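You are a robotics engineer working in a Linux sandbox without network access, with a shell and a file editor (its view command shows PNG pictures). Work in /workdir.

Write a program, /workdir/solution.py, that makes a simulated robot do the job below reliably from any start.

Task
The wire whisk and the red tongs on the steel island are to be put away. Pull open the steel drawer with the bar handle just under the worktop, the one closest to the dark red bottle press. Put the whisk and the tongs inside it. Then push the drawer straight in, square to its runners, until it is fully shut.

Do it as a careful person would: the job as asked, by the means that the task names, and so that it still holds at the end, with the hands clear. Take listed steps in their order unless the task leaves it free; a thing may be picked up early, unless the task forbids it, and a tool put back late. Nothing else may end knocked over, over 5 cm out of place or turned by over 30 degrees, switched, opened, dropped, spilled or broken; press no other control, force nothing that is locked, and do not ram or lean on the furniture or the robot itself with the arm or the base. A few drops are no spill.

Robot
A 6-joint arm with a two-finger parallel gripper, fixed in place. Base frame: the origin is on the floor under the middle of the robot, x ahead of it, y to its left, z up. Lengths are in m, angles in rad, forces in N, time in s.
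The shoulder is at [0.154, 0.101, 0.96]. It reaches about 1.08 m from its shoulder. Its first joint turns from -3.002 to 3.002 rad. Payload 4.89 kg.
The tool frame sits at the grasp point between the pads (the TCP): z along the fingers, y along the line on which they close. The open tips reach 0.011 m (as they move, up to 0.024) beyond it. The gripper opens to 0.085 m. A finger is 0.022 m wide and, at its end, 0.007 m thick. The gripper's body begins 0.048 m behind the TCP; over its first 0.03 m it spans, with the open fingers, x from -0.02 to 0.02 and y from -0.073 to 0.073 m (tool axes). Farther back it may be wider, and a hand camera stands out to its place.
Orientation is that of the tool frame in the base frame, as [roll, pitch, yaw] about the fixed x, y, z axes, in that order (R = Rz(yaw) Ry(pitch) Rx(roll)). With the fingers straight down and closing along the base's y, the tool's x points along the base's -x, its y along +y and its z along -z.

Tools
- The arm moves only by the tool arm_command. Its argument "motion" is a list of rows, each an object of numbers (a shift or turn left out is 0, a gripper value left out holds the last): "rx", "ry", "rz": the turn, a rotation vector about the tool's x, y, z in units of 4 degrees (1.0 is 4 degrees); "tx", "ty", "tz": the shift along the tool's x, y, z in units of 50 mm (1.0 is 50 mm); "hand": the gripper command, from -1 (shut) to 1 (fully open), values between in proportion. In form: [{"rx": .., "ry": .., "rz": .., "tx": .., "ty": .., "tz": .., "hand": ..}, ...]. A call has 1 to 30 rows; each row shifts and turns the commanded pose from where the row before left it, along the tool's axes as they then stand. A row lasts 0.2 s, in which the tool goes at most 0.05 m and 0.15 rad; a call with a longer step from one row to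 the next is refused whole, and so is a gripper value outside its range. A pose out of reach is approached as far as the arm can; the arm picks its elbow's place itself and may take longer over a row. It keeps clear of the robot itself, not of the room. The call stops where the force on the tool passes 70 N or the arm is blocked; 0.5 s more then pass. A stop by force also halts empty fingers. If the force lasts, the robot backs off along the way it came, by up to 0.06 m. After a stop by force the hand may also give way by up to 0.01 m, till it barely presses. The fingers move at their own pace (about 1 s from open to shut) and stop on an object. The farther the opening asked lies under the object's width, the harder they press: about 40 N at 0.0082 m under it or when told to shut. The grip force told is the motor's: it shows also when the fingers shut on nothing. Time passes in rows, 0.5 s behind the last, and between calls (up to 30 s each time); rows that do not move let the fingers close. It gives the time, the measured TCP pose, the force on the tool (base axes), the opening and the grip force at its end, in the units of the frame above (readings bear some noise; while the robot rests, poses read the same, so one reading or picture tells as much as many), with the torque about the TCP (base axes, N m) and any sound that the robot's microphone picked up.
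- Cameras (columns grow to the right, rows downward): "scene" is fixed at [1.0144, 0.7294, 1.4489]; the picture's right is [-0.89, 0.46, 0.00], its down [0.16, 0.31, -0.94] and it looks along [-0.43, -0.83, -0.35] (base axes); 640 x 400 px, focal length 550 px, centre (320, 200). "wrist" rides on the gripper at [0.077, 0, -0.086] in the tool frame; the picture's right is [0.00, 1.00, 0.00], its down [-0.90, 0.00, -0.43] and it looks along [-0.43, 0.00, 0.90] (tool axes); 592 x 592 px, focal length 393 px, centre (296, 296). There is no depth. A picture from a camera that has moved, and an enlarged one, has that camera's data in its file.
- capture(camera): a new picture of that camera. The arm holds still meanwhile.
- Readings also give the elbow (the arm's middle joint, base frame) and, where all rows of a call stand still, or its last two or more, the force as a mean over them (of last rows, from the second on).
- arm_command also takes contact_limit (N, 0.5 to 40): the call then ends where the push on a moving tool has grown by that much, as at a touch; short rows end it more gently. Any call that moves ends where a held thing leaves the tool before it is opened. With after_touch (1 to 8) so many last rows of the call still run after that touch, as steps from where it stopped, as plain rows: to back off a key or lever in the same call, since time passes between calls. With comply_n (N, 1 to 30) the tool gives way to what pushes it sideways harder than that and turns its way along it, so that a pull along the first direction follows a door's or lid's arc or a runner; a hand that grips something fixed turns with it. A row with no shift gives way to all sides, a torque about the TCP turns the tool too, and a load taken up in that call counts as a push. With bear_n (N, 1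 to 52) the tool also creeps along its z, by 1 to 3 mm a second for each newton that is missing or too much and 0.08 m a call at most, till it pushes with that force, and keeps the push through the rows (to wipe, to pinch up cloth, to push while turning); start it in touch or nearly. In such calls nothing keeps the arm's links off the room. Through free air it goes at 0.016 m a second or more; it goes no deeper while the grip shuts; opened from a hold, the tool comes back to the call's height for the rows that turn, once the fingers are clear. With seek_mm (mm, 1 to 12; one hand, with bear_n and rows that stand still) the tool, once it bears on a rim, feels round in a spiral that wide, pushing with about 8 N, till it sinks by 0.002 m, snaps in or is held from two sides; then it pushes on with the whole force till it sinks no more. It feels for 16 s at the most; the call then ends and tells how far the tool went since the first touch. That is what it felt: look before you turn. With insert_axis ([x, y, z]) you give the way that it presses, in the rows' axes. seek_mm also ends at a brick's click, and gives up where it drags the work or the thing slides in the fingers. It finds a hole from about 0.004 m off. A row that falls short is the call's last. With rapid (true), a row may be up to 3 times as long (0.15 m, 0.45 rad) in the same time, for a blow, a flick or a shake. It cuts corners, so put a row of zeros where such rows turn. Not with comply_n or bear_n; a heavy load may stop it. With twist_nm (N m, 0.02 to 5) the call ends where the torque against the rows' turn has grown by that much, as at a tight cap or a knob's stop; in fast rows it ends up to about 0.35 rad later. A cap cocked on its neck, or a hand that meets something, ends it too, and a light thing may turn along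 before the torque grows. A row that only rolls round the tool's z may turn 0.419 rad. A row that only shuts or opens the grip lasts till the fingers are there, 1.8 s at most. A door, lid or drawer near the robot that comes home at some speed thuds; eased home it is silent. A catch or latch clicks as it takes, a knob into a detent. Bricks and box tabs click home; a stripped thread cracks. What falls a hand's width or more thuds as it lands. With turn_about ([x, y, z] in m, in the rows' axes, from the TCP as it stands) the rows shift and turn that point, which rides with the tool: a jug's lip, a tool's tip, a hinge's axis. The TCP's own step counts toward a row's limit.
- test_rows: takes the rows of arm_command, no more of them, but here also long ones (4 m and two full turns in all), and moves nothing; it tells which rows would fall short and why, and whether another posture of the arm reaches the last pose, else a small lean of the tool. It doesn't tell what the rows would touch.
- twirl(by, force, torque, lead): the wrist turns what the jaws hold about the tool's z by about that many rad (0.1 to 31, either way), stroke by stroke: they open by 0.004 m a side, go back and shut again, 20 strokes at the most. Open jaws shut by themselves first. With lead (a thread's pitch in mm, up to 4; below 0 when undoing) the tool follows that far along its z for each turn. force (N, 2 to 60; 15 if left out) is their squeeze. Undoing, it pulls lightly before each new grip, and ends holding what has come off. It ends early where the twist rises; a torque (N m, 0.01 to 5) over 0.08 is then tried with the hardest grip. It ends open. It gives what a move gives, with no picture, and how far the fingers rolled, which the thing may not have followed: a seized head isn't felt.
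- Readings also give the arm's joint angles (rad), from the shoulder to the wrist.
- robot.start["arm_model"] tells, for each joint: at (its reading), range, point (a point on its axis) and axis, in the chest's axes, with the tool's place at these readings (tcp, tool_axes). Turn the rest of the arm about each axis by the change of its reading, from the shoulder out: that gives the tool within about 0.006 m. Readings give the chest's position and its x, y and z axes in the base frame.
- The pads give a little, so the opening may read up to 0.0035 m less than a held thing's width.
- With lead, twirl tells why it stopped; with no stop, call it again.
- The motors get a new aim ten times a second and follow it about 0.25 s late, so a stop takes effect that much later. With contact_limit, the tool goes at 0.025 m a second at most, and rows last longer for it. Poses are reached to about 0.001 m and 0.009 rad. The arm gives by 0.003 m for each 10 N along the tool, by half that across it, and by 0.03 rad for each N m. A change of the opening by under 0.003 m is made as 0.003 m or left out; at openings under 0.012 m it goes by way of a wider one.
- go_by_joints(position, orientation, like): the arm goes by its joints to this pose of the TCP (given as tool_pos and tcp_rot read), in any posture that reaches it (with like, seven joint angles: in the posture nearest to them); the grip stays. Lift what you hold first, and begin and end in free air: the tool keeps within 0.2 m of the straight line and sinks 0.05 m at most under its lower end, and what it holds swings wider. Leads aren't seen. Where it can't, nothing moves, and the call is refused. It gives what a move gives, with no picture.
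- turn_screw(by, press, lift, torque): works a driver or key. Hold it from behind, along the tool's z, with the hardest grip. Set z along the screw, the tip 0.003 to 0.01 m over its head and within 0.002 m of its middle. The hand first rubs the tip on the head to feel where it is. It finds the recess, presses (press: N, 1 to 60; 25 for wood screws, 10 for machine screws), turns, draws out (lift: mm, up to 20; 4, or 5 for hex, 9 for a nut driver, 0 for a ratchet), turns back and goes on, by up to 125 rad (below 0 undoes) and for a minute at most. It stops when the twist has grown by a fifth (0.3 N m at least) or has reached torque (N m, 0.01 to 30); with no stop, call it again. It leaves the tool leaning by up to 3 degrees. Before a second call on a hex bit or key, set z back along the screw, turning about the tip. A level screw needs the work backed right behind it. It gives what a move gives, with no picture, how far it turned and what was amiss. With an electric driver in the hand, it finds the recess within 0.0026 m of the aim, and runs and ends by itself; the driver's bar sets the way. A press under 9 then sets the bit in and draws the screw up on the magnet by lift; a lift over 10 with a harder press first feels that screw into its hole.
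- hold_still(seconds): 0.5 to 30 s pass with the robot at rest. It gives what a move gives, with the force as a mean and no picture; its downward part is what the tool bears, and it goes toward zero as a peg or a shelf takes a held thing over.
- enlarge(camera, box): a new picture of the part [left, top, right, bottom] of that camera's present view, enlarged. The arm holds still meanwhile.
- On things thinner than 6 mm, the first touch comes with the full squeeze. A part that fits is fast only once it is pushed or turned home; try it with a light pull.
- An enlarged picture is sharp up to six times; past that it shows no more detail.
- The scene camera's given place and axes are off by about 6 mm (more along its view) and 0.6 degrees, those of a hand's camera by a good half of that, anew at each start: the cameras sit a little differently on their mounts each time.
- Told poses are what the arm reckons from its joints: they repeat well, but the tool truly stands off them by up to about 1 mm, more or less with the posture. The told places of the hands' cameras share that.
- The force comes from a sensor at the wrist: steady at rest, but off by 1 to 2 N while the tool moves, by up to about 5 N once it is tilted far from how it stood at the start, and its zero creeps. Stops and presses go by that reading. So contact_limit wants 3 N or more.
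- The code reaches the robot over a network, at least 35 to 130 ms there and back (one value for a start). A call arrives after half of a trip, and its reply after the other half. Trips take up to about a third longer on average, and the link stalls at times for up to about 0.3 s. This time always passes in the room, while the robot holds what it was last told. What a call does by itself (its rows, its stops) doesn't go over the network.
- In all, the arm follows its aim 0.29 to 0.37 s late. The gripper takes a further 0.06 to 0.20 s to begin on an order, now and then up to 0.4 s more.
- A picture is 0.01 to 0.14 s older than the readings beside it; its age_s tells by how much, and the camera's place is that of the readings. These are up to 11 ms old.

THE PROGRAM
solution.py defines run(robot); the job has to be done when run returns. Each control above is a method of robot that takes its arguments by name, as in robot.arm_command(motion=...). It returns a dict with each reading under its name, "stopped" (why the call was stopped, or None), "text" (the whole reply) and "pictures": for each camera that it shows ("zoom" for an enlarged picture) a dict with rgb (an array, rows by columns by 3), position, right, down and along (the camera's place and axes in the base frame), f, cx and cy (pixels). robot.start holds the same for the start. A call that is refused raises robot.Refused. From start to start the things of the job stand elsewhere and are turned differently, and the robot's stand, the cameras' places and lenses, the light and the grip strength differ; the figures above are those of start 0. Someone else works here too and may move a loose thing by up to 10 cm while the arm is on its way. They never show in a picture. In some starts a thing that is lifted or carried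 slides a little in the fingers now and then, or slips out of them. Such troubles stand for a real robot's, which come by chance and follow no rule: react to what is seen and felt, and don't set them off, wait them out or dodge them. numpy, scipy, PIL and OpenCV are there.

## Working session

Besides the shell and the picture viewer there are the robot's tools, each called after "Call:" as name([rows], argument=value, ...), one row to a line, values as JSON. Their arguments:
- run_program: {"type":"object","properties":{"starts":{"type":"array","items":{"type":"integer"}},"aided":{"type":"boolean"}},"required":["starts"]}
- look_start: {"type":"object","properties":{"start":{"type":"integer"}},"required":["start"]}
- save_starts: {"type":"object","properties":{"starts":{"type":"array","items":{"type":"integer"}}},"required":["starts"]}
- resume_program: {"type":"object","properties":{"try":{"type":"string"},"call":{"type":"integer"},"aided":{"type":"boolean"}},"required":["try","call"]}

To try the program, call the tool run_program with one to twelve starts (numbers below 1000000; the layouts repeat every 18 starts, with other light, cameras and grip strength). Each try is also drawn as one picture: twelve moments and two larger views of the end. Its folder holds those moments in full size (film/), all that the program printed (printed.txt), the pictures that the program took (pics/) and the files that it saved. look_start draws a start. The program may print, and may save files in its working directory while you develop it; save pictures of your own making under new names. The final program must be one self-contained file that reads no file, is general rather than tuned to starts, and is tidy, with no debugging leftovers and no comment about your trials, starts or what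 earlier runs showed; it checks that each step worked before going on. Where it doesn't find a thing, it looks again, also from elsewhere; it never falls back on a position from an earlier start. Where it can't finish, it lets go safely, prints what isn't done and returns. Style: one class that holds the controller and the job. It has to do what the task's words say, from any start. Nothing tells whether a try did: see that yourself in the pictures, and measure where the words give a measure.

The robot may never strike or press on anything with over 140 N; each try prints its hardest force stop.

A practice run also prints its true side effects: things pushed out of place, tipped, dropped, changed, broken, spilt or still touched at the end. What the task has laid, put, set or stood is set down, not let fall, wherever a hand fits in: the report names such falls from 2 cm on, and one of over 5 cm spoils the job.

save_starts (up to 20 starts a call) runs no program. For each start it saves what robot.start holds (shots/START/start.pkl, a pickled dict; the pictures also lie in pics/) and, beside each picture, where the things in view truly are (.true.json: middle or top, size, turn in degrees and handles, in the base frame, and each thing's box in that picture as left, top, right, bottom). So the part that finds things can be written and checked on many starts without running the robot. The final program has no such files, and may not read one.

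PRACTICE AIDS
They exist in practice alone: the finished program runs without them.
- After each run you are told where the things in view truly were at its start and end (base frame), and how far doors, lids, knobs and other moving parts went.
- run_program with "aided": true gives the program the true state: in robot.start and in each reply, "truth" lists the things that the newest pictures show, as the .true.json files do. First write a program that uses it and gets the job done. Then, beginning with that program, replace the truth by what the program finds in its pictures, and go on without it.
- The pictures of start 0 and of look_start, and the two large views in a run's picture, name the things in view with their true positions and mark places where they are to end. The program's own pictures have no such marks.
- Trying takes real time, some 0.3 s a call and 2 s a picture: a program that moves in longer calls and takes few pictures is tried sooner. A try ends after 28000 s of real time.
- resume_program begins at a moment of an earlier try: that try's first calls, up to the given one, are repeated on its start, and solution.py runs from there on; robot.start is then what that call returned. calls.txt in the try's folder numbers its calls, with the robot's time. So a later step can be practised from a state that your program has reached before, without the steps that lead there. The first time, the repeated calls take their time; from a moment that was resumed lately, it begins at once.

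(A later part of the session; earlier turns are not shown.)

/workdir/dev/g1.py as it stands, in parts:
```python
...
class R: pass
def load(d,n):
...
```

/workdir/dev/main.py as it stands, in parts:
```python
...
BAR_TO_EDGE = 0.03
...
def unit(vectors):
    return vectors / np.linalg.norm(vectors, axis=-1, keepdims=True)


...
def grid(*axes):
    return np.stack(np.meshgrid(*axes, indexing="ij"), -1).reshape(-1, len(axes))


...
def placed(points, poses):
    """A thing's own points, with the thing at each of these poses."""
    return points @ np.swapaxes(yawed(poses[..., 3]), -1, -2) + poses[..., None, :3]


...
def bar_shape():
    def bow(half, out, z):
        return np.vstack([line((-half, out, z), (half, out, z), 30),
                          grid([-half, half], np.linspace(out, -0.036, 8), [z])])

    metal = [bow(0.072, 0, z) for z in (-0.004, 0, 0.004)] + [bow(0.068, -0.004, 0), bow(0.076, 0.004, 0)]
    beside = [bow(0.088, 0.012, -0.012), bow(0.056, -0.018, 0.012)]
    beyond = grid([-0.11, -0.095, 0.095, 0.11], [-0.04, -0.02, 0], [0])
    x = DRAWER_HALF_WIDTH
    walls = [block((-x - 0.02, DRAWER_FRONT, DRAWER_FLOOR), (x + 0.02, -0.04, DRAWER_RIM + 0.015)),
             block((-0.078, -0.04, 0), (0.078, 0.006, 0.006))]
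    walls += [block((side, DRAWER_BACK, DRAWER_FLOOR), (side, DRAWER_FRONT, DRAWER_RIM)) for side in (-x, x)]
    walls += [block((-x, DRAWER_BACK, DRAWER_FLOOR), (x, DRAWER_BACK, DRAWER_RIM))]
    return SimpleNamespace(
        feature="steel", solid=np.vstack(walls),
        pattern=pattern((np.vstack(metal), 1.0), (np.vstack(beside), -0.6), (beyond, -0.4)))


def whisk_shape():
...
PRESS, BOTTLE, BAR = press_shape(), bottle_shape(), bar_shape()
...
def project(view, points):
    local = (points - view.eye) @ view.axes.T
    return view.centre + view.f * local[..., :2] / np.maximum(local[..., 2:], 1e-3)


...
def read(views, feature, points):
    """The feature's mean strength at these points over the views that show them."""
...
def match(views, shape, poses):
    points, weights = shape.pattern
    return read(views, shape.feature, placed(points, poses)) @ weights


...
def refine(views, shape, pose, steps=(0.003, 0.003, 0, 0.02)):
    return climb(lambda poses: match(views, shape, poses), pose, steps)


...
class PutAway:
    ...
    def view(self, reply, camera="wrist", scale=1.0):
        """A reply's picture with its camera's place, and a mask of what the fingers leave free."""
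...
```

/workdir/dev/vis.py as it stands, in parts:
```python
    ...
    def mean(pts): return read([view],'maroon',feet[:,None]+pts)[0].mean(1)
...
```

```bash
cd /workdir && sed -n 800,1140p solution.py; cat dev/h11.py; cat dev/last.py
```

```text
        if self.opening < FULL_OPENING - 0.003:
            self.grip(FULL_OPENING)
        return self.snap()

    def look_at_worktop(self, x):
        return self.look((x, 0.225, 0.39), (x, -0.075, 0.0))

    def look_at_front(self, x, y):
        return self.view(self.look((x, min(y + 0.36, 0.6), 0.12), (x - 0.03, y, -0.16)))

    # ------------------------------------------------------------ finding things

    def find_press(self):
        """Finds the press and takes its frame. If it is not where the scene camera suggests, looks all round."""
        self.nudge(max(0.33 - self.pose[2], 0.0) * UP)
        base, around = self.shoulder * [1, 1, 0], np.array([0.3, 0.3, 0.0])
        others = base + 0.76 * yawed(np.array([0.0, -0.55, -1.1, 0.55, 1.1]))[..., 0]
        for foot in [find_column(self.view(self.robot.start, "scene"), base), *others]:
            ahead = unit(foot - base)
            with suppress(RuntimeError):
                self.first_look = self.look(base + 0.38 * ahead + 0.48 * UP, foot, np.cross(UP, ahead))
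                plate, quality = search([self.view(self.first_look)], PRESS, foot - around, foot + around)
                if quality > 0.5:
                    break
        else:
            raise RuntimeError("the bottle press cannot be seen")
        if dot(yawed(plate[3])[:, 1], self.shoulder - plate[:3]) < 0:
            plate[3] += np.pi
        self.take_frame(plate)
        self.obstacles["press"] = PRESS.solid
        self.obstacles["unsurveyed"] = block((-0.6, -0.26, 0.0), (0.6, -0.26, 0.2))

    def take_frame(self, pose):
        self.frame = np.r_[placed(pose[:3], self.frame)[0], self.frame[3] + pose[3]]

    def map_worktop(self, views):
        low, high = (-0.45, -0.25, 0.0), (0.55, 0.16, 0.025)
        self.obstacles["bottles"] = placed(BOTTLE.solid, find_bottles(views, low, high)).reshape(-1, 3)
        self.obstacles["clutter"] = find_clutter(views, low, high)

    def find_drawer(self):
        """Measures the press, maps what stands round it and finds the bar of the nearest drawer."""
        replies = [self.first_look, self.look_at_worktop(-0.05), self.look_at_worktop(0.17)]
        self.camera_offset = np.zeros(3)
        self.camera_offset = camera_offset([self.view(reply) for reply in replies])
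        self.take_frame(refine([self.view(reply) for reply in replies], PRESS, np.zeros(4),
                               (0.003, 0.003, 0.003, 0.02))[0])
        views = [self.view(reply) for reply in replies]
        self.map_worktop(views)
        self.edge = 0.25
        poses = grid(np.arange(-0.35, 0.35, 0.006), np.arange(0.15, 0.25, 0.02),
                     np.arange(-0.25, -0.05, 0.005), [0.0])
        for x in (0.15, 0.0, 0.3):
            front = self.look_at_front(x, 0.195)
            bar = poses[match([front], BAR, poses).argmax()]
            sight = bar + np.outer(np.arange(-0.08, 0.08, 0.003), np.r_[unit(bar[:3] - front.eye), 0])
            bar = sight[match([front, *views], BAR, sight).argmax()]
            bar, quality = refine([front, *views], BAR, bar, (0.002, 0.002, 0.002, 0))
            if quality > 0.5:
                self.shut_bar = bar[:3]
                self.note_edge(bar[1] - BAR_TO_EDGE)
                self.note_drawer(self.shut_bar)
                return
        raise RuntimeError("the drawer's bar cannot be seen")

    def sight_bar(self):
        """Looks how far out the drawer stands."""
        front = self.look_at_front(*self.bar[:2])
        bars = self.shut_bar + np.outer(np.arange(-0.02, 0.36, 0.001), self.runner)
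        scores = match([front], BAR, np.c_[bars, np.zeros(len(bars))])
        if scores.max() > 0.4:
            self.note_drawer(bars[scores.argmax()])

    def note_edge(self, y):
        self.edge, apron = y, y - APRON_SETBACK
        self.obstacles["edge"] = np.vstack([block((-0.45, y, -WORKTOP_THICKNESS), (0.7, y, 0.0)),
                                            block((-0.45, apron, APRON_BOTTOM), (0.7, apron, -WORKTOP_THICKNESS))])

    def note_drawer(self, bar):
        self.bar = bar
        self.obstacles["drawer"] = BAR.solid + bar

    def note(self, thing, pose):
        if pose is None:
            self.lies_at.pop(thing.name, None)
            self.obstacles.pop(thing.name, None)
        else:
            self.lies_at[thing.name] = pose
            self.obstacles[thing.name] = placed(thing.solid, pose)

    def is_in_drawer(self, thing):
        return thing.name in self.lies_at and self.lies_at[thing.name][2] < APRON_BOTTOM

    def unseen(self):
        return [thing for name, thing in self.left.items() if name not in self.lies_at]

    def survey_worktop(self, things, places):
        """Looks at the worktop from these places, maps what stands there and searches it for the things."""
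        views = [self.view(self.look_at_worktop(x)) for x in places]
        self.map_worktop(views)
        for thing in things:
            pose, quality = search(views, thing, (-0.35, -0.22, 0.0), (0.45, self.edge - 0.025, 0.0))
            self.note(thing, pose if quality > thing.least_match else None)

    def survey_drawer(self, things=()):
        """Looks into the open drawer, maps what it holds and searches it for the things."""
        views = [self.view(self.look((self.bar[0] + side, self.edge + out, 0.2),
                                     (self.bar[0], self.edge + 0.04, self.floor)))
                 for side, out in ((-0.04, 0.3), (0.04, 0.2))]
        low = self.bar + [0.02 - DRAWER_HALF_WIDTH, DRAWER_BACK + 0.02, DRAWER_FLOOR]
        high = self.bar + [DRAWER_HALF_WIDTH - 0.02, DRAWER_FRONT - 0.015, DRAWER_FLOOR + 0.006]
        self.obstacles["contents"] = find_clutter(views, low, high)
        for thing in things:
            pose, quality = search(views, thing, low, high)
            self.note(thing, pose if quality > thing.least_match else None)

    def locate(self):
        """Finds the things that are still to be put away, looking farther for any that is missing."""
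        self.survey_worktop(self.left.values(), (0.17, -0.05))
        if self.unseen():
            self.survey_drawer(self.unseen())
        if self.unseen():
            self.survey_worktop(self.unseen(), (0.28, 0.07, -0.15))

    def confirm(self, thing):
        """Checks in a new picture from close by that the thing fits best where it was last seen.

        Such a picture shows only a part of it, so each alarm makes the next check more lenient.
        """
        known = self.lies_at[thing.name]
        along, across, turn = grid(np.arange(-0.1, 0.101, 0.005), np.arange(-0.03, 0.031, 0.002),
                                   np.arange(-0.06, 0.061, 0.03)).T
        poses = np.c_[placed(np.c_[along, across - turn * thing.balance, 0 * turn], known), known[3] + turn]
        scores = match([self.view(self.snap(), scale=0.375)], thing, poses)
        in_place = scores[(np.abs(along) < 0.028) & (np.abs(across) < 0.009)].max()
        if in_place + 0.06 * self.alarms[thing.name] < max(0.2, scores.max() - 0.045):
            self.alarms[thing.name] += 1
            raise RuntimeError(f"a close look does not show the {thing.name} in the same place")

    # ------------------------------------------------------------ the drawer

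    def take_bar(self):
        """Grips the bar from above and in front. If the fingers miss it, it is looked for again."""
        grasp = self.unwound(np.r_[self.bar, np.pi, np.radians(42), 0.0])
        fingers = attitude(grasp)[:, 2]
        self.go(shifted(grasp, -0.13 * fingers))
        self.grip(0.036)
        self.follow([shifted(grasp, -0.05 * fingers)])
        self.follow([shifted(grasp, -0.002 * fingers)], 0.02, contact_limit=8)
        if not self.is_at(grasp) or abs(self.grip(0.0) - BAR_THICKNESS) > 0.004:
            self.leave_bar()
            if self.shut_grip is None:
                self.find_drawer()
            else:
                self.sight_bar()
            raise RuntimeError("the fingers missed the drawer's bar")

    def leave_bar(self):
        self.grip(0.036)
        self.nudge(-0.13 * attitude(self.pose)[:, 2])

    def open_drawer(self):
        self.take_bar()
        start = self.pose
        if self.shut_grip is None:
            self.shut_grip = start
        self.nudge(0.36 * self.runner, 0.02, comply_n=8, contact_limit=15)
        held = abs(self.opening - BAR_THICKNESS) < 0.004
        self.note_drawer(self.bar + (self.pose - start)[:3])
        travel = (self.pose - self.shut_grip)[:3]
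        self.leave_bar()
        if not held:
            self.sight_bar()
        if not held or travel[1] < 0.29:
            raise RuntimeError("the drawer did not come right out")
        self.runner = unit(travel)

    def shut_drawer(self):
        """Pushes the drawer along its runners, slowly at the end, till it meets its stop."""
        self.take_bar()
        start = self.pose
        way = dot((start - self.shut_grip)[:3], self.runner)
        if not self.nudge(-max(way - 0.008, 0.001) * self.runner, 0.02, comply_n=8, contact_limit=20):
            self.nudge(-0.02 * self.runner, 0.001, contact_limit=10)
        felt = dot((self.pose - self.shut_grip)[:3], self.runner)
        self.note_drawer(self.bar + (self.pose - start)[:3])
        self.leave_bar()
        self.sight_bar()
        if felt > 0.003 or dot(self.bar - self.shut_bar, self.runner) > 0.008:
            raise RuntimeError("the drawer is not fully shut")

    # ------------------------------------------------------------ the things

    def pick(self, load):
        thing, hover = load.thing, raised(load.grasp, load.way, HOVER_HEIGHT)
        self.grip(load.opening)
        self.go(hover)
        self.way_out = hover
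        self.follow([shifted(load.grasp, 0.075 * load.way)])
        self.confirm(thing)
        self.follow([load.grasp], 0.02, contact_limit=5)
        if not self.is_at(load.grasp, 0.006):
            self.failed_grasps.append(load.grasp)
            raise RuntimeError(f"the fingers met something on their way down to the {thing.name}")
        self.confirm(thing)
        load.width = self.grip(0.0)
        if not thing.squeezed[0] < load.width < thing.squeezed[1]:
            self.grip(load.opening)
            self.failed_grasps.append(load.grasp)
            raise RuntimeError(f"the fingers missed the {thing.name}")
        self.note(thing, None)
        self.load = load
        self.follow([load.path[0]], 0.02)
        self.check_load()
        self.way_out = None

    def twist(self, depth):
        """The torque on the tool round the fingers' closing line, taken about a point this far under it."""
        self.state = self.robot.hold_still(seconds=0.5)
        torque = self.state["ft_torque"] + np.cross(depth * UP, self.state["force"])
        return torque @ yawed(self.frame[3]) @ attitude(self.pose)[:, 1]

    def lower(self, above, place):
        """Takes the load down from above to its place, and tells whether it rests there.

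        If it has tipped in the fingers, one end touches first: the hand then tips to level it.
        """
        back = (above - place)[:3] / (above - place)[2]
        self.way_out = above
        if above[2] - place[2] > 0.16:
            self.follow([shifted(place, 0.16 * back)], 0.025)
        for _ in range(4):
            self.check_load()
            self.nudge((place[2] - 0.016 - self.pose[2]) * back, 0.02, contact_limit=5)
            self.check_load()
            short = self.pose[2] - place[2]
            if short < 0.02:
                return True
            self.nudge(-0.006 * back)
            pressed = self.twist(short)
            self.nudge(0.012 * back)
            twist = pressed - self.twist(short)
            if abs(twist) < 0.08:
                break
            low_end = np.max(np.sign(twist) * self.load.balls[:, 0])
            level = self.pose - [0, 0, 0, 0, 0, np.sign(twist) * min(short / low_end, 0.35)]
            if abs(level[5]) > 0.9 or self.follow([level], 0.01, contact_limit=8):
                break
        return False

    def release(self):
        load, pose = self.load, self.pose
        self.nudge((0.001 + max(finger_drop(pose, load.released) - finger_drop(pose, load.width), 0)) * UP)
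        self.load = None
        self.grip(load.released)

    def withdraw(self):
        """Takes the hand back out by the way that it went in."""
        if self.way_out is not None:
            self.follow([self.way_out], 0.03)
            self.way_out = None

    def put_down(self):
        load, thing = self.load, self.load.thing
        self.follow(load.path[1:], 0.025)
        self.check_load()
        if not self.is_at(load.path[-1]):
            self.go(load.path[-1])
        if not self.lower(load.path[-1], load.place):
            raise RuntimeError(f"the {thing.name} did not go down into the drawer")
        self.release()
        self.withdraw()
        self.survey_drawer([thing])
        if not self.is_in_drawer(thing):
            raise RuntimeError(f"the {thing.name} cannot be seen in the drawer")

    def let_go(self):
        """Frees the hand. What it still holds is laid back where it was taken from."""
        self.withdraw()
        if self.load is None:
            return
        try:
            self.go(self.load.path[0])
            self.lower(self.load.path[0], self.load.grasp)
        except RuntimeError:
            if self.load is not None:
                self.way_out = self.pose
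                self.nudge(-0.4 * UP, 0.02, contact_limit=6)
        if self.load is not None:
            self.release()
        self.withdraw()

    def fill_drawer(self):
        if "contents" not in self.obstacles:
            self.survey_drawer()
        while self.left:
            self.locate()
            load = self.plan()
            if load is not None:
                self.pick(load)
                self.put_down()
                del self.left[load.thing.name]
                continue
            self.left = {name: thing for name, thing in self.left.items() if not self.is_in_drawer(thing)}
            if self.left:
                raise RuntimeError(f"the {' and the '.join(self.left)} cannot be seen or reached")

    def run(self):
        """Does the steps in order. After a trouble the hand is freed and the step begins anew."""
        steps = [self.find_press, self.find_drawer, self.open_drawer, self.fill_drawer, self.shut_drawer]
        troubles = 0
        while steps and troubles < MOST_TROUBLES:
            try:
                steps[0]()
                steps.pop(0)
            except (RuntimeError, self.robot.Refused) as trouble:
                print(f"Trouble: {trouble}.")
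                troubles += 1
                with suppress(self.robot.Refused):
                    self.let_go()
        if steps:
            undone = (["open the drawer"] * (self.open_drawer in steps)
                      + [f"put the {name} in the drawer" for name in self.left] + ["shut the drawer"])
            print(f"Not done: {', '.join(undone)}.")
        else:
            print("Done: the whisk and the tongs are in the drawer, and it is shut.")


def run(robot):
    PutAway(robot).run()
from g1 import *
from multiprocessing import Pool
import copy
ds=[d.split('/')[-1] for pat in ('018*','019*','021*','022*','030*') for d in sorted(glob.glob('/workdir/runs/'+pat))]
def bow(half, out, z):
    return np.vstack([line((-half, out, z), (half, out, z), 30), grid([-half, half], np.linspace(out, -0.036, 8), [z])])
metal = np.vstack([bow(0.072, 0, z) for z in (-0.004, 0, 0.004)] + [bow(0.068, -0.004, 0), bow(0.076, 0.004, 0)])
beside = np.vstack([bow(0.088, 0.012, -0.012), bow(0.056, -0.018, 0.012)])
old = grid([-0.11, -0.095, 0.095, 0.11], [-0.04, -0.02, 0], [0])
on = grid([-0.11, -0.095, 0.095, 0.11], [0], [-0.004,0,0.004])
V=[pattern((metal,1.0),(beside,-0.6),(old,-0.4)),pattern((metal,1.0),(beside,-0.6),(on,-0.7)),pattern((metal,1.0),(beside,-0.6),(old,-0.2),(on,-0.5)),pattern((metal,1.0),(beside,-0.6),(on,-1.0))]
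def one(d):
    me,_=load(d,5); bar0=me.bar.copy(); bar0[1]=me.edge+BAR_TO_EDGE
    views=[me.view(load(d,n)[1]) for n in (1,2,3)]; front=me.view(load(d,4)[1])
    poses = grid(np.arange(-0.35, 0.35, 0.006), np.arange(0.15, 0.25, 0.02), np.arange(-0.25, -0.05, 0.005), [0.0])
    px=project(front,poses[:,:3]); far=np.linalg.norm(px-project(front,bar0),axis=1)>35; res=[]
    for v in V:
        B=copy.copy(BAR); B.pattern=v; sc=match([front],B,poses); out=[]
        for k in (sc.argmax(),np.where(far,sc,-9).argmax()):
            bar=poses[k]
            sight = bar + np.outer(np.arange(-0.08, 0.08, 0.003), np.r_[unit(bar[:3] - front.eye), 0])
            bar = sight[match([front, *views], B, sight).argmax()]
            bar, q = refine([front, *views], B, bar, (0.002, 0.002, 0.002, 0)); out+=[sc[k],q if k==sc.argmax() or np.linalg.norm(bar[:3]-bar0)>0.02 else 0]
            if k==sc.argmax(): b=bar[:3]
        res.append(out+list(b*1000))
    return res
if __name__=='__main__':
    cv2.setNumThreads(1)
    with Pool(2) as P: R=np.array(P.map(one,ds))
    for j in range(len(V)):
        r=R[:,j]; print(j,'margin',np.sort(r[:,0]-r[:,2])[:3],'true all',np.sort(r[:,1])[:3],'false all',np.sort(r[:,3])[-2:],'pos mean',r[:,4:].mean(0).round(1),'sd',r[:,4:].std(0).round(1),'max change',np.abs(r[:,4:]-R[:,0,4:]).max(0).round(1))
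import sys,glob
from PIL import Image, ImageDraw
dirs=sorted(glob.glob('/workdir/runs/%s_start*'%sys.argv[1]))
S=330
im=Image.new('RGB',(S*4,S*((len(dirs)+3)//4)))
for i,d in enumerate(dirs):
    f=sorted(glob.glob(d+'/pics/*wrist.png'))[-2]
    t=Image.open(f).convert('RGB').resize((S,S),Image.LANCZOS)
    ImageDraw.Draw(t).text((4,4),d.split('start')[-1],fill=(255,255,0))
    im.paste(t,(S*(i%4),S*(i//4)))
im.save('/workdir/pics/last.png')
```

```bash
cd /workdir && cp dev/main.py dev/main_before_ends.py && python3 - <<'E'
p='dev/main.py'; s=open(p).read()
s=s.replace('''        feature="steel", solid=np.vstack(walls),
        pattern=pattern((np.vstack(metal), 1.0), (np.vstack(beside), -0.6), (beyond, -0.4)))
''','''        feature="steel", solid=np.vstack(walls),
        pattern=pattern((np.vstack(metal), 1.0), (np.vstack(beside), -0.6), (beyond, -0.4)),
        past_ends=grid([-0.11, -0.095, 0.095, 0.11], [0], [-0.004, 0, 0.004]))
''')
s=s.replace('''            bar = poses[match([front], BAR, poses).argmax()]
            sight = bar''','''            runs_on = read([front], BAR.feature, placed(BAR.past_ends, poses)).mean(1)
            bar = poses[(match([front], BAR, poses) - 0.4 * runs_on).argmax()]
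            sight = bar''')
open(p,'w').write(s)
E
diff dev/main_before_ends.py dev/main.py
cat > dev/h12.py <<'E'
from g1 import *
from multiprocessing import Pool
ds=[d.split('/')[-1] for pat in ('018*','019*','021*','022*','030*') for d in sorted(glob.glob('/workdir/runs/'+pat))]
def one(d):
    me,_=load(d,5); bar0=me.bar.copy(); bar0[1]=me.edge+BAR_TO_EDGE
    views=[me.view(load(d,n)[1]) for n in (1,2,3)]; front=me.view(load(d,4)[1])
    poses = grid(np.arange(-0.35, 0.35, 0.006), np.arange(0.15, 0.25, 0.02), np.arange(-0.25, -0.05, 0.005), [0.0])
    px=project(front,poses[:,:3]); far=np.linalg.norm(px-project(front,bar0),axis=1)>35; res=[]
    m=match([front],BAR,poses); on=read([front], BAR.feature, placed(BAR.past_ends, poses)).mean(1)
    for w in (0,0.4):
        sc=m-w*on; k=sc.argmax(); bar=poses[k]
        sight = bar + np.outer(np.arange(-0.08, 0.08, 0.003), np.r_[unit(bar[:3] - front.eye), 0])
        bar = sight[match([front, *views], BAR, sight).argmax()]
        bar, q = refine([front, *views], BAR, bar, (0.002, 0.002, 0.002, 0))
        res.append([sc[k]-sc[far].max(),q,*(bar[:3]*1000)])
    return res
if __name__=='__main__':
    cv2.setNumThreads(1)
    with Pool(2) as P: R=np.array(P.map(one,ds))
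    print(len(ds))
    for j in range(2):
        r=R[:,j]; print(j,'margin',np.sort(r[:,0])[:3],'q',np.sort(r[:,1])[:3],'mean',r[:,2:].mean(0).round(1),'sd',r[:,2:].std(0).round(1),'max change',np.abs(r[:,2:]-R[:,0,2:]).max(0).round(1))
E
cd dev && python3 h12.py
```

```text
296c296,297
<         pattern=pattern((np.vstack(metal), 1.0), (np.vstack(beside), -0.6), (beyond, -0.4)))
---
>         pattern=pattern((np.vstack(metal), 1.0), (np.vstack(beside), -0.6), (beyond, -0.4)),
>         past_ends=grid([-0.11, -0.095, 0.095, 0.11], [0], [-0.004, 0, 0.004]))
854c855,856
<             bar = poses[match([front], BAR, poses).argmax()]
---
>             runs_on = read([front], BAR.feature, placed(BAR.past_ends, poses)).mean(1)
>             bar = poses[(match([front], BAR, poses) - 0.4 * runs_on).argmax()]
35
0 margin [0.08 0.1  0.1 ] q [0.56 0.6  0.6 ] mean [ 151.3  191.9 -134.2] sd [1.6 1.6 3.2] max change [0. 0. 0.]
1 margin [0.18 0.25 0.25] q [0.56 0.6  0.6 ] mean [ 151.3  191.9 -134.2] sd [1.6 1.6 3.2] max change [0. 0. 0.]
```

```bash
cd /workdir && cp dev/main.py solution.py && awk 'length>118' solution.py | wc -l && grep -nE "open\(|pickle|truth|import os|np\.save|imwrite" solution.py; python3 -m pyflakes solution.py 2>&1 | head; python3 -c "import solution"
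```

```text
0
python3.13: No module named pyflakes
```

Call:
run_program(starts=[300,301,302,303,304,305,306,307,308,309,310,311])

```text
start 300: the program ran to its end; ended at 204 s after 92 calls; force stops 0; side effects: none; picture: runs/034_start300/film.png
truly, at the start (base frame, m): crown cap drawer middle [0.777, -0.07, 0.736], slid to 0.0 (shut 0.0, open 0.32); whisk middle [0.813, -0.035, 0.927], turned 135.0 degrees; tongs middle [0.76, -0.091, 0.915], turned 134.0 degrees; capper lever middle [0.739, -0.244, 1.298], turned to 100.0 degrees (shut 100.0, open -4.0); crown cap middle [0.488, -0.247, 0.902], turned 135.0 degrees; glass juice bottle middle [0.566, -0.325, 1.01], turned -135.0 degrees; crown cap middle [0.438, -0.297, 0.902], turned 135.0 degrees
truly, at the end (base frame, m): crown cap drawer middle [0.777, -0.07, 0.736], slid to 0.0 (shut 0.0, open 0.32); whisk middle [0.9, -0.188, 0.726], turned 37.0 degrees; tongs middle [0.834, -0.107, 0.714], turned 46.0 degrees
truly, parts that move: crown cap drawer slides from 0 (shut) to 320 (open) mm: 0 at the start, 0 to 320 on the way, 0 at the end; capper lever turns from 100 (shut) to -4 (open) degrees: 100 at the start, 100 to 100 on the way, 100 at the end
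Trouble: a close look does not show the tongs in the same place.
Done: the whisk and the tongs are in the drawer, and it is shut.

start 301: the program ran to its end; ended at 184 s after 80 calls; force stops 0; side effects: none; picture: runs/034_start301/film.png
truly, at the start (base frame, m): crown cap drawer middle [0.812, -0.105, 0.736], slid to 0.0 (shut 0.0, open 0.32); whisk middle [0.849, -0.071, 0.927], turned 135.0 degrees; tongs middle [0.759, -0.101, 0.915], turned 138.0 degrees; glass juice bottle middle [0.53, -0.431, 1.01], turned -135.0 degrees; glass juice bottle middle [0.601, -0.361, 1.01], turned -135.0 degrees; crown cap middle [0.474, -0.332, 0.902], turned 135.0 degrees; capper lever middle [0.775, -0.28, 1.298], turned to 100.0 degrees (shut 100.0, open -4.0); crown cap middle [0.523, -0.283, 0.902], turned 135.0 degrees
truly, at the end (base frame, m): crown cap drawer middle [0.812, -0.105, 0.736], slid to -0.0 (shut 0.0, open 0.32); tongs middle [0.867, -0.144, 0.714], turned 45.0 degrees
truly, parts that move: crown cap drawer slides from 0 (shut) to 320 (open) mm: 0 at the start, 0 to 320 on the way, -0 at the end; capper lever turns from 100 (shut) to -4 (open) degrees: 100 at the start, 100 to 100 on the way, 100 at the end
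Done: the whisk and the tongs are in the drawer, and it is shut.

start 302: the program ran to its end; ended at 190 s after 80 calls; force stops 0; side effects: none; picture: runs/034_start302/film.png
truly, at the start (base frame, m): crown cap drawer middle [0.741, -0.105, 0.736], slid to 0.0 (shut 0.0, open 0.32); whisk middle [0.778, -0.071, 0.927], turned 135.0 degrees; tongs middle [0.705, -0.128, 0.915], turned -34.0 degrees; capper lever middle [0.704, -0.28, 1.298], turned to 100.0 degrees (shut 100.0, open -4.0); glass juice bottle middle [0.53, -0.361, 1.01], turned -135.0 degrees; crown cap middle [0.453, -0.283, 0.902], turned 135.0 degrees; crown cap middle [0.403, -0.332, 0.902], turned 135.0 degrees; glass juice bottle middle [0.46, -0.431, 1.01], turned -135.0 degrees; sugar cane length middle [0.845, -0.017, 0.912], turned -131.0 degrees; sugar cane length middle [0.88, 0.018, 0.912], turned -133.0 degrees; coffee spoon middle [0.912, -0.233, 0.903], turned -120.0 degrees
truly, at the end (base frame, m): crown cap drawer middle [0.741, -0.105, 0.736], slid to -0.0 (shut 0.0, open 0.32); tongs middle [0.796, -0.146, 0.714], turned 45.0 degrees
truly, parts that move: crown cap drawer slides from 0 (shut) to 320 (open) mm: 0 at the start, 0 to 320 on the way, -0 at the end; capper lever turns from 100 (shut) to -4 (open) degrees: 100 at the start, 100 to 100 on the way, 100 at the end
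Done: the whisk and the tongs are in the drawer, and it is shut.

start 303: the program ran to its end; ended at 206 s after 90 calls; force stops 0; side effects: none; picture: runs/034_start303/film.png
truly, at the start (base frame, m): crown cap drawer middle [0.599, 0.5, 0.736], slid to 0.0 (shut 0.0, open 0.32); whisk middle [0.609, 0.519, 0.927], turned -2.0 degrees; tongs middle [0.625, 0.445, 0.915], turned 180.0 degrees; capper lever middle [0.696, 0.35, 1.298], turned to 100.0 degrees (shut 100.0, open -4.0); glass juice bottle middle [0.63, 0.17, 1.01], turned -90.0 degrees; crown cap middle [0.52, 0.17, 0.902], turned 180.0 degrees; crown cap middle [0.52, 0.1, 0.902], turned 180.0 degrees; sugar cane length middle [0.61, 0.635, 0.912], turned -86.0 degrees; glass juice bottle middle [0.63, 0.07, 1.01], turned -90.0 degrees
truly, at the end (base frame, m): crown cap drawer middle [0.599, 0.5, 0.736], slid to -0.0 (shut 0.0, open 0.32); tongs middle [0.667, 0.513, 0.714], turned 91.0 degrees
truly, parts that move: crown cap drawer slides from 0 (shut) to 320 (open) mm: 0 at the start, 0 to 320 on the way, -0 at the end; capper lever turns from 100 (shut) to -4 (open) degrees: 100 at the start, 100 to 100 on the way, 100 at the end
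Trouble: a close look does not show the whisk in the same place.
Done: the whisk and the tongs are in the drawer, and it is shut.

start 304: the program ran to its end; ended at 187 s after 80 calls; force stops 0; side effects: none; picture: runs/034_start304/film.png
truly, at the start (base frame, m): crown cap drawer middle [0.777, -0.07, 0.736], slid to 0.0 (shut 0.0, open 0.32); whisk middle [0.823, -0.024, 0.927], turned 137.0 degrees; tongs middle [0.757, -0.127, 0.915], turned 135.0 degrees
truly, at the end (base frame, m): crown cap drawer middle [0.777, -0.07, 0.736], slid to 0.0 (shut 0.0, open 0.32); tongs middle [0.832, -0.108, 0.714], turned 45.0 degrees
truly, parts that move: crown cap drawer slides from 0 (shut) to 320 (open) mm: 0 at the start, 0 to 320 on the way, 0 at the end; capper lever turns from 100 (shut) to -4 (open) degrees: 100 at the start, 100 to 100 on the way, 100 at the end
Done: the whisk and the tongs are in the drawer, and it is shut.

start 305: the program ran to its end; ended at 188 s after 80 calls; force stops 0; side effects: none; picture: runs/034_start305/film.png
truly, at the start (base frame, m): crown cap drawer middle [0.812, -0.105, 0.736], slid to 0.0 (shut 0.0, open 0.32); whisk middle [0.832, -0.083, 0.927], turned 133.0 degrees; tongs middle [0.792, -0.162, 0.915], turned 135.0 degrees; crown cap middle [0.523, -0.283, 0.902], turned 135.0 degrees; glass juice bottle middle [0.601, -0.361, 1.01], turned -135.0 degrees; capper lever middle [0.775, -0.28, 1.298], turned to 100.0 degrees (shut 100.0, open -4.0); crown cap middle [0.474, -0.332, 0.902], turned 135.0 degrees; glass juice bottle middle [0.53, -0.431, 1.01], turned -135.0 degrees
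truly, at the end (base frame, m): crown cap drawer middle [0.812, -0.105, 0.736], slid to -0.0 (shut 0.0, open 0.32); whisk middle [0.931, -0.212, 0.724], turned 45.0 degrees; tongs middle [0.872, -0.143, 0.714], turned 44.0 degrees
truly, parts that move: crown cap drawer slides from 0 (shut) to 320 (open) mm: 0 at the start, 0 to 320 on the way, -0 at the end; capper lever turns from 100 (shut) to -4 (open) degrees: 100 at the start, 100 to 100 on the way, 100 at the end
Done: the whisk and the tongs are in the drawer, and it is shut.

start 306: the program ran to its end; ended at 188 s after 80 calls; force stops 0; side effects: none; picture: runs/034_start306/film.png
truly, at the start (base frame, m): crown cap drawer middle [0.55, -0.648, 0.736], slid to 0.0 (shut 0.0, open 0.32); whisk middle [0.6, -0.65, 0.927], turned 90.0 degrees; tongs middle [0.523, -0.604, 0.912], turned -92.0 degrees; crown cap middle [0.22, -0.57, 0.902], turned 90.0 degrees; capper lever middle [0.4, -0.745, 1.298], turned to 100.0 degrees (shut 100.0, open -4.0); glass juice bottle middle [0.22, -0.68, 1.01], turned -180.0 degrees; crown cap middle [0.15, -0.57, 0.902], turned 90.0 degrees
truly, at the end (base frame, m): crown cap drawer middle [0.55, -0.648, 0.736], slid to -0.0 (shut 0.0, open 0.32); tongs middle [0.56, -0.716, 0.714], turned 0.0 degrees
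truly, parts that move: crown cap drawer slides from 0 (shut) to 320 (open) mm: 0 at the start, 0 to 320 on the way, -0 at the end; capper lever turns from 100 (shut) to -4 (open) degrees: 100 at the start, 100 to 100 on the way, 100 at the end
Done: the whisk and the tongs are in the drawer, and it is shut.

start 307: the program ran to its end; ended at 177 s after 80 calls; force stops 0; side effects: none; picture: runs/034_start307/film.png
truly, at the start (base frame, m): crown cap drawer middle [0.777, -0.07, 0.736], slid to 0.0 (shut 0.0, open 0.32); whisk middle [0.793, -0.027, 0.927], turned -38.0 degrees; tongs middle [0.757, -0.127, 0.915], turned 135.0 degrees; capper lever middle [0.739, -0.244, 1.298], turned to 100.0 degrees (shut 100.0, open -4.0); glass juice bottle middle [0.566, -0.325, 1.01], turned -135.0 degrees; crown cap middle [0.488, -0.247, 0.902], turned 135.0 degrees; crown cap middle [0.438, -0.297, 0.902], turned 135.0 degrees; glass juice bottle middle [0.495, -0.396, 1.01], turned -135.0 degrees
truly, at the end (base frame, m): crown cap drawer middle [0.777, -0.07, 0.736], slid to 0.0 (shut 0.0, open 0.32); tongs middle [0.83, -0.111, 0.714], turned 46.0 degrees
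truly, parts that move: crown cap drawer slides from 0 (shut) to 320 (open) mm: 0 at the start, 0 to 320 on the way, 0 at the end; capper lever turns from 100 (shut) to -4 (open) degrees: 100 at the start, 100 to 100 on the way, 100 at the end
Done: the whisk and the tongs are in the drawer, and it is shut.

start 308: the program ran to its end; ended at 182 s after 80 calls; force stops 0; side effects: none; picture: runs/034_start308/film.png
truly, at the start (base frame, m): crown cap drawer middle [0.55, -0.648, 0.736], slid to 0.0 (shut 0.0, open 0.32); whisk middle [0.59, -0.652, 0.927], turned 81.0 degrees; tongs middle [0.496, -0.675, 0.915], turned 90.0 degrees
truly, at the end (base frame, m): crown cap drawer middle [0.55, -0.648, 0.736], slid to -0.0 (shut 0.0, open 0.32); tongs middle [0.562, -0.716, 0.714], turned 2.0 degrees
truly, parts that move: crown cap drawer slides from 0 (shut) to 320 (open) mm: 0 at the start, 0 to 320 on the way, -0 at the end; capper lever turns from 100 (shut) to -4 (open) degrees: 100 at the start, 100 to 100 on the way, 100 at the end
Done: the whisk and the tongs are in the drawer, and it is shut.

start 309: the program ran to its end; ended at 182 s after 80 calls; force stops 0; side effects: none; picture: runs/034_start309/film.png
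truly, at the start (base frame, m): crown cap drawer middle [0.812, -0.105, 0.736], slid to 0.0 (shut 0.0, open 0.32); whisk middle [0.825, -0.057, 0.927], turned 143.0 degrees; tongs middle [0.792, -0.162, 0.915], turned 135.0 degrees; sugar cane length middle [0.915, -0.017, 0.912], turned -131.0 degrees; crown cap middle [0.523, -0.283, 0.902], turned 135.0 degrees; sugar cane length middle [0.951, 0.018, 0.912], turned -133.0 degrees
truly, at the end (base frame, m): crown cap drawer middle [0.812, -0.105, 0.736], slid to 0.0 (shut 0.0, open 0.32); tongs middle [0.87, -0.143, 0.714], turned 46.0 degrees
truly, parts that move: crown cap drawer slides from 0 (shut) to 320 (open) mm: 0 at the start, 0 to 320 on the way, 0 at the end; capper lever turns from 100 (shut) to -4 (open) degrees: 100 at the start, 100 to 100 on the way, 100 at the end
Done: the whisk and the tongs are in the drawer, and it is shut.

start 310: the program ran to its end; ended at 187 s after 80 calls; force stops 0; side effects: none; picture: runs/034_start310/film.png
truly, at the start (base frame, m): crown cap drawer middle [0.55, -0.598, 0.736], slid to 0.0 (shut 0.0, open 0.32); whisk middle [0.6, -0.6, 0.927], turned 90.0 degrees; tongs middle [0.484, -0.564, 0.915], turned 90.0 degrees
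truly, at the end (base frame, m): crown cap drawer middle [0.55, -0.598, 0.736], slid to -0.0 (shut 0.0, open 0.32); tongs middle [0.563, -0.666, 0.714], turned 0.0 degrees
truly, parts that move: crown cap drawer slides from 0 (shut) to 320 (open) mm: 0 at the start, 0 to 320 on the way, -0 at the end; capper lever turns from 100 (shut) to -4 (open) degrees: 100 at the start, 100 to 100 on the way, 100 at the end
Done: the whisk and the tongs are in the drawer, and it is shut.

start 311: the program ran to its end; ended at 183 s after 80 calls; force stops 0; side effects: none; picture: runs/034_start311/film.png
truly, at the start (base frame, m): crown cap drawer middle [0.812, -0.105, 0.736], slid to 0.0 (shut 0.0, open 0.32); whisk middle [0.851, -0.076, 0.927], turned 127.0 degrees; tongs middle [0.792, -0.162, 0.915], turned 135.0 degrees; glass juice bottle middle [0.53, -0.431, 1.01], turned -135.0 degrees; glass juice bottle middle [0.601, -0.361, 1.01], turned -135.0 degrees; crown cap middle [0.474, -0.332, 0.902], turned 135.0 degrees; crown cap middle [0.523, -0.283, 0.902], turned 135.0 degrees; capper lever middle [0.775, -0.28, 1.298], turned to 100.0 degrees (shut 100.0, open -4.0)
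truly, at the end (base frame, m): crown cap drawer middle [0.812, -0.105, 0.736], slid to 0.0 (shut 0.0, open 0.32); tongs middle [0.868, -0.139, 0.714], turned 46.0 degrees
truly, parts that move: crown cap drawer slides from 0 (shut) to 320 (open) mm: 0 at the start, 0 to 320 on the way, 0 at the end; capper lever turns from 100 (shut) to -4 (open) degrees: 100 at the start, 100 to 100 on the way, 100 at the end
Done: the whisk and the tongs are in the drawer, and it is shut.
```

```bash
cd /workdir && python3 dev/last.py 034
```

```text
(no output)
```

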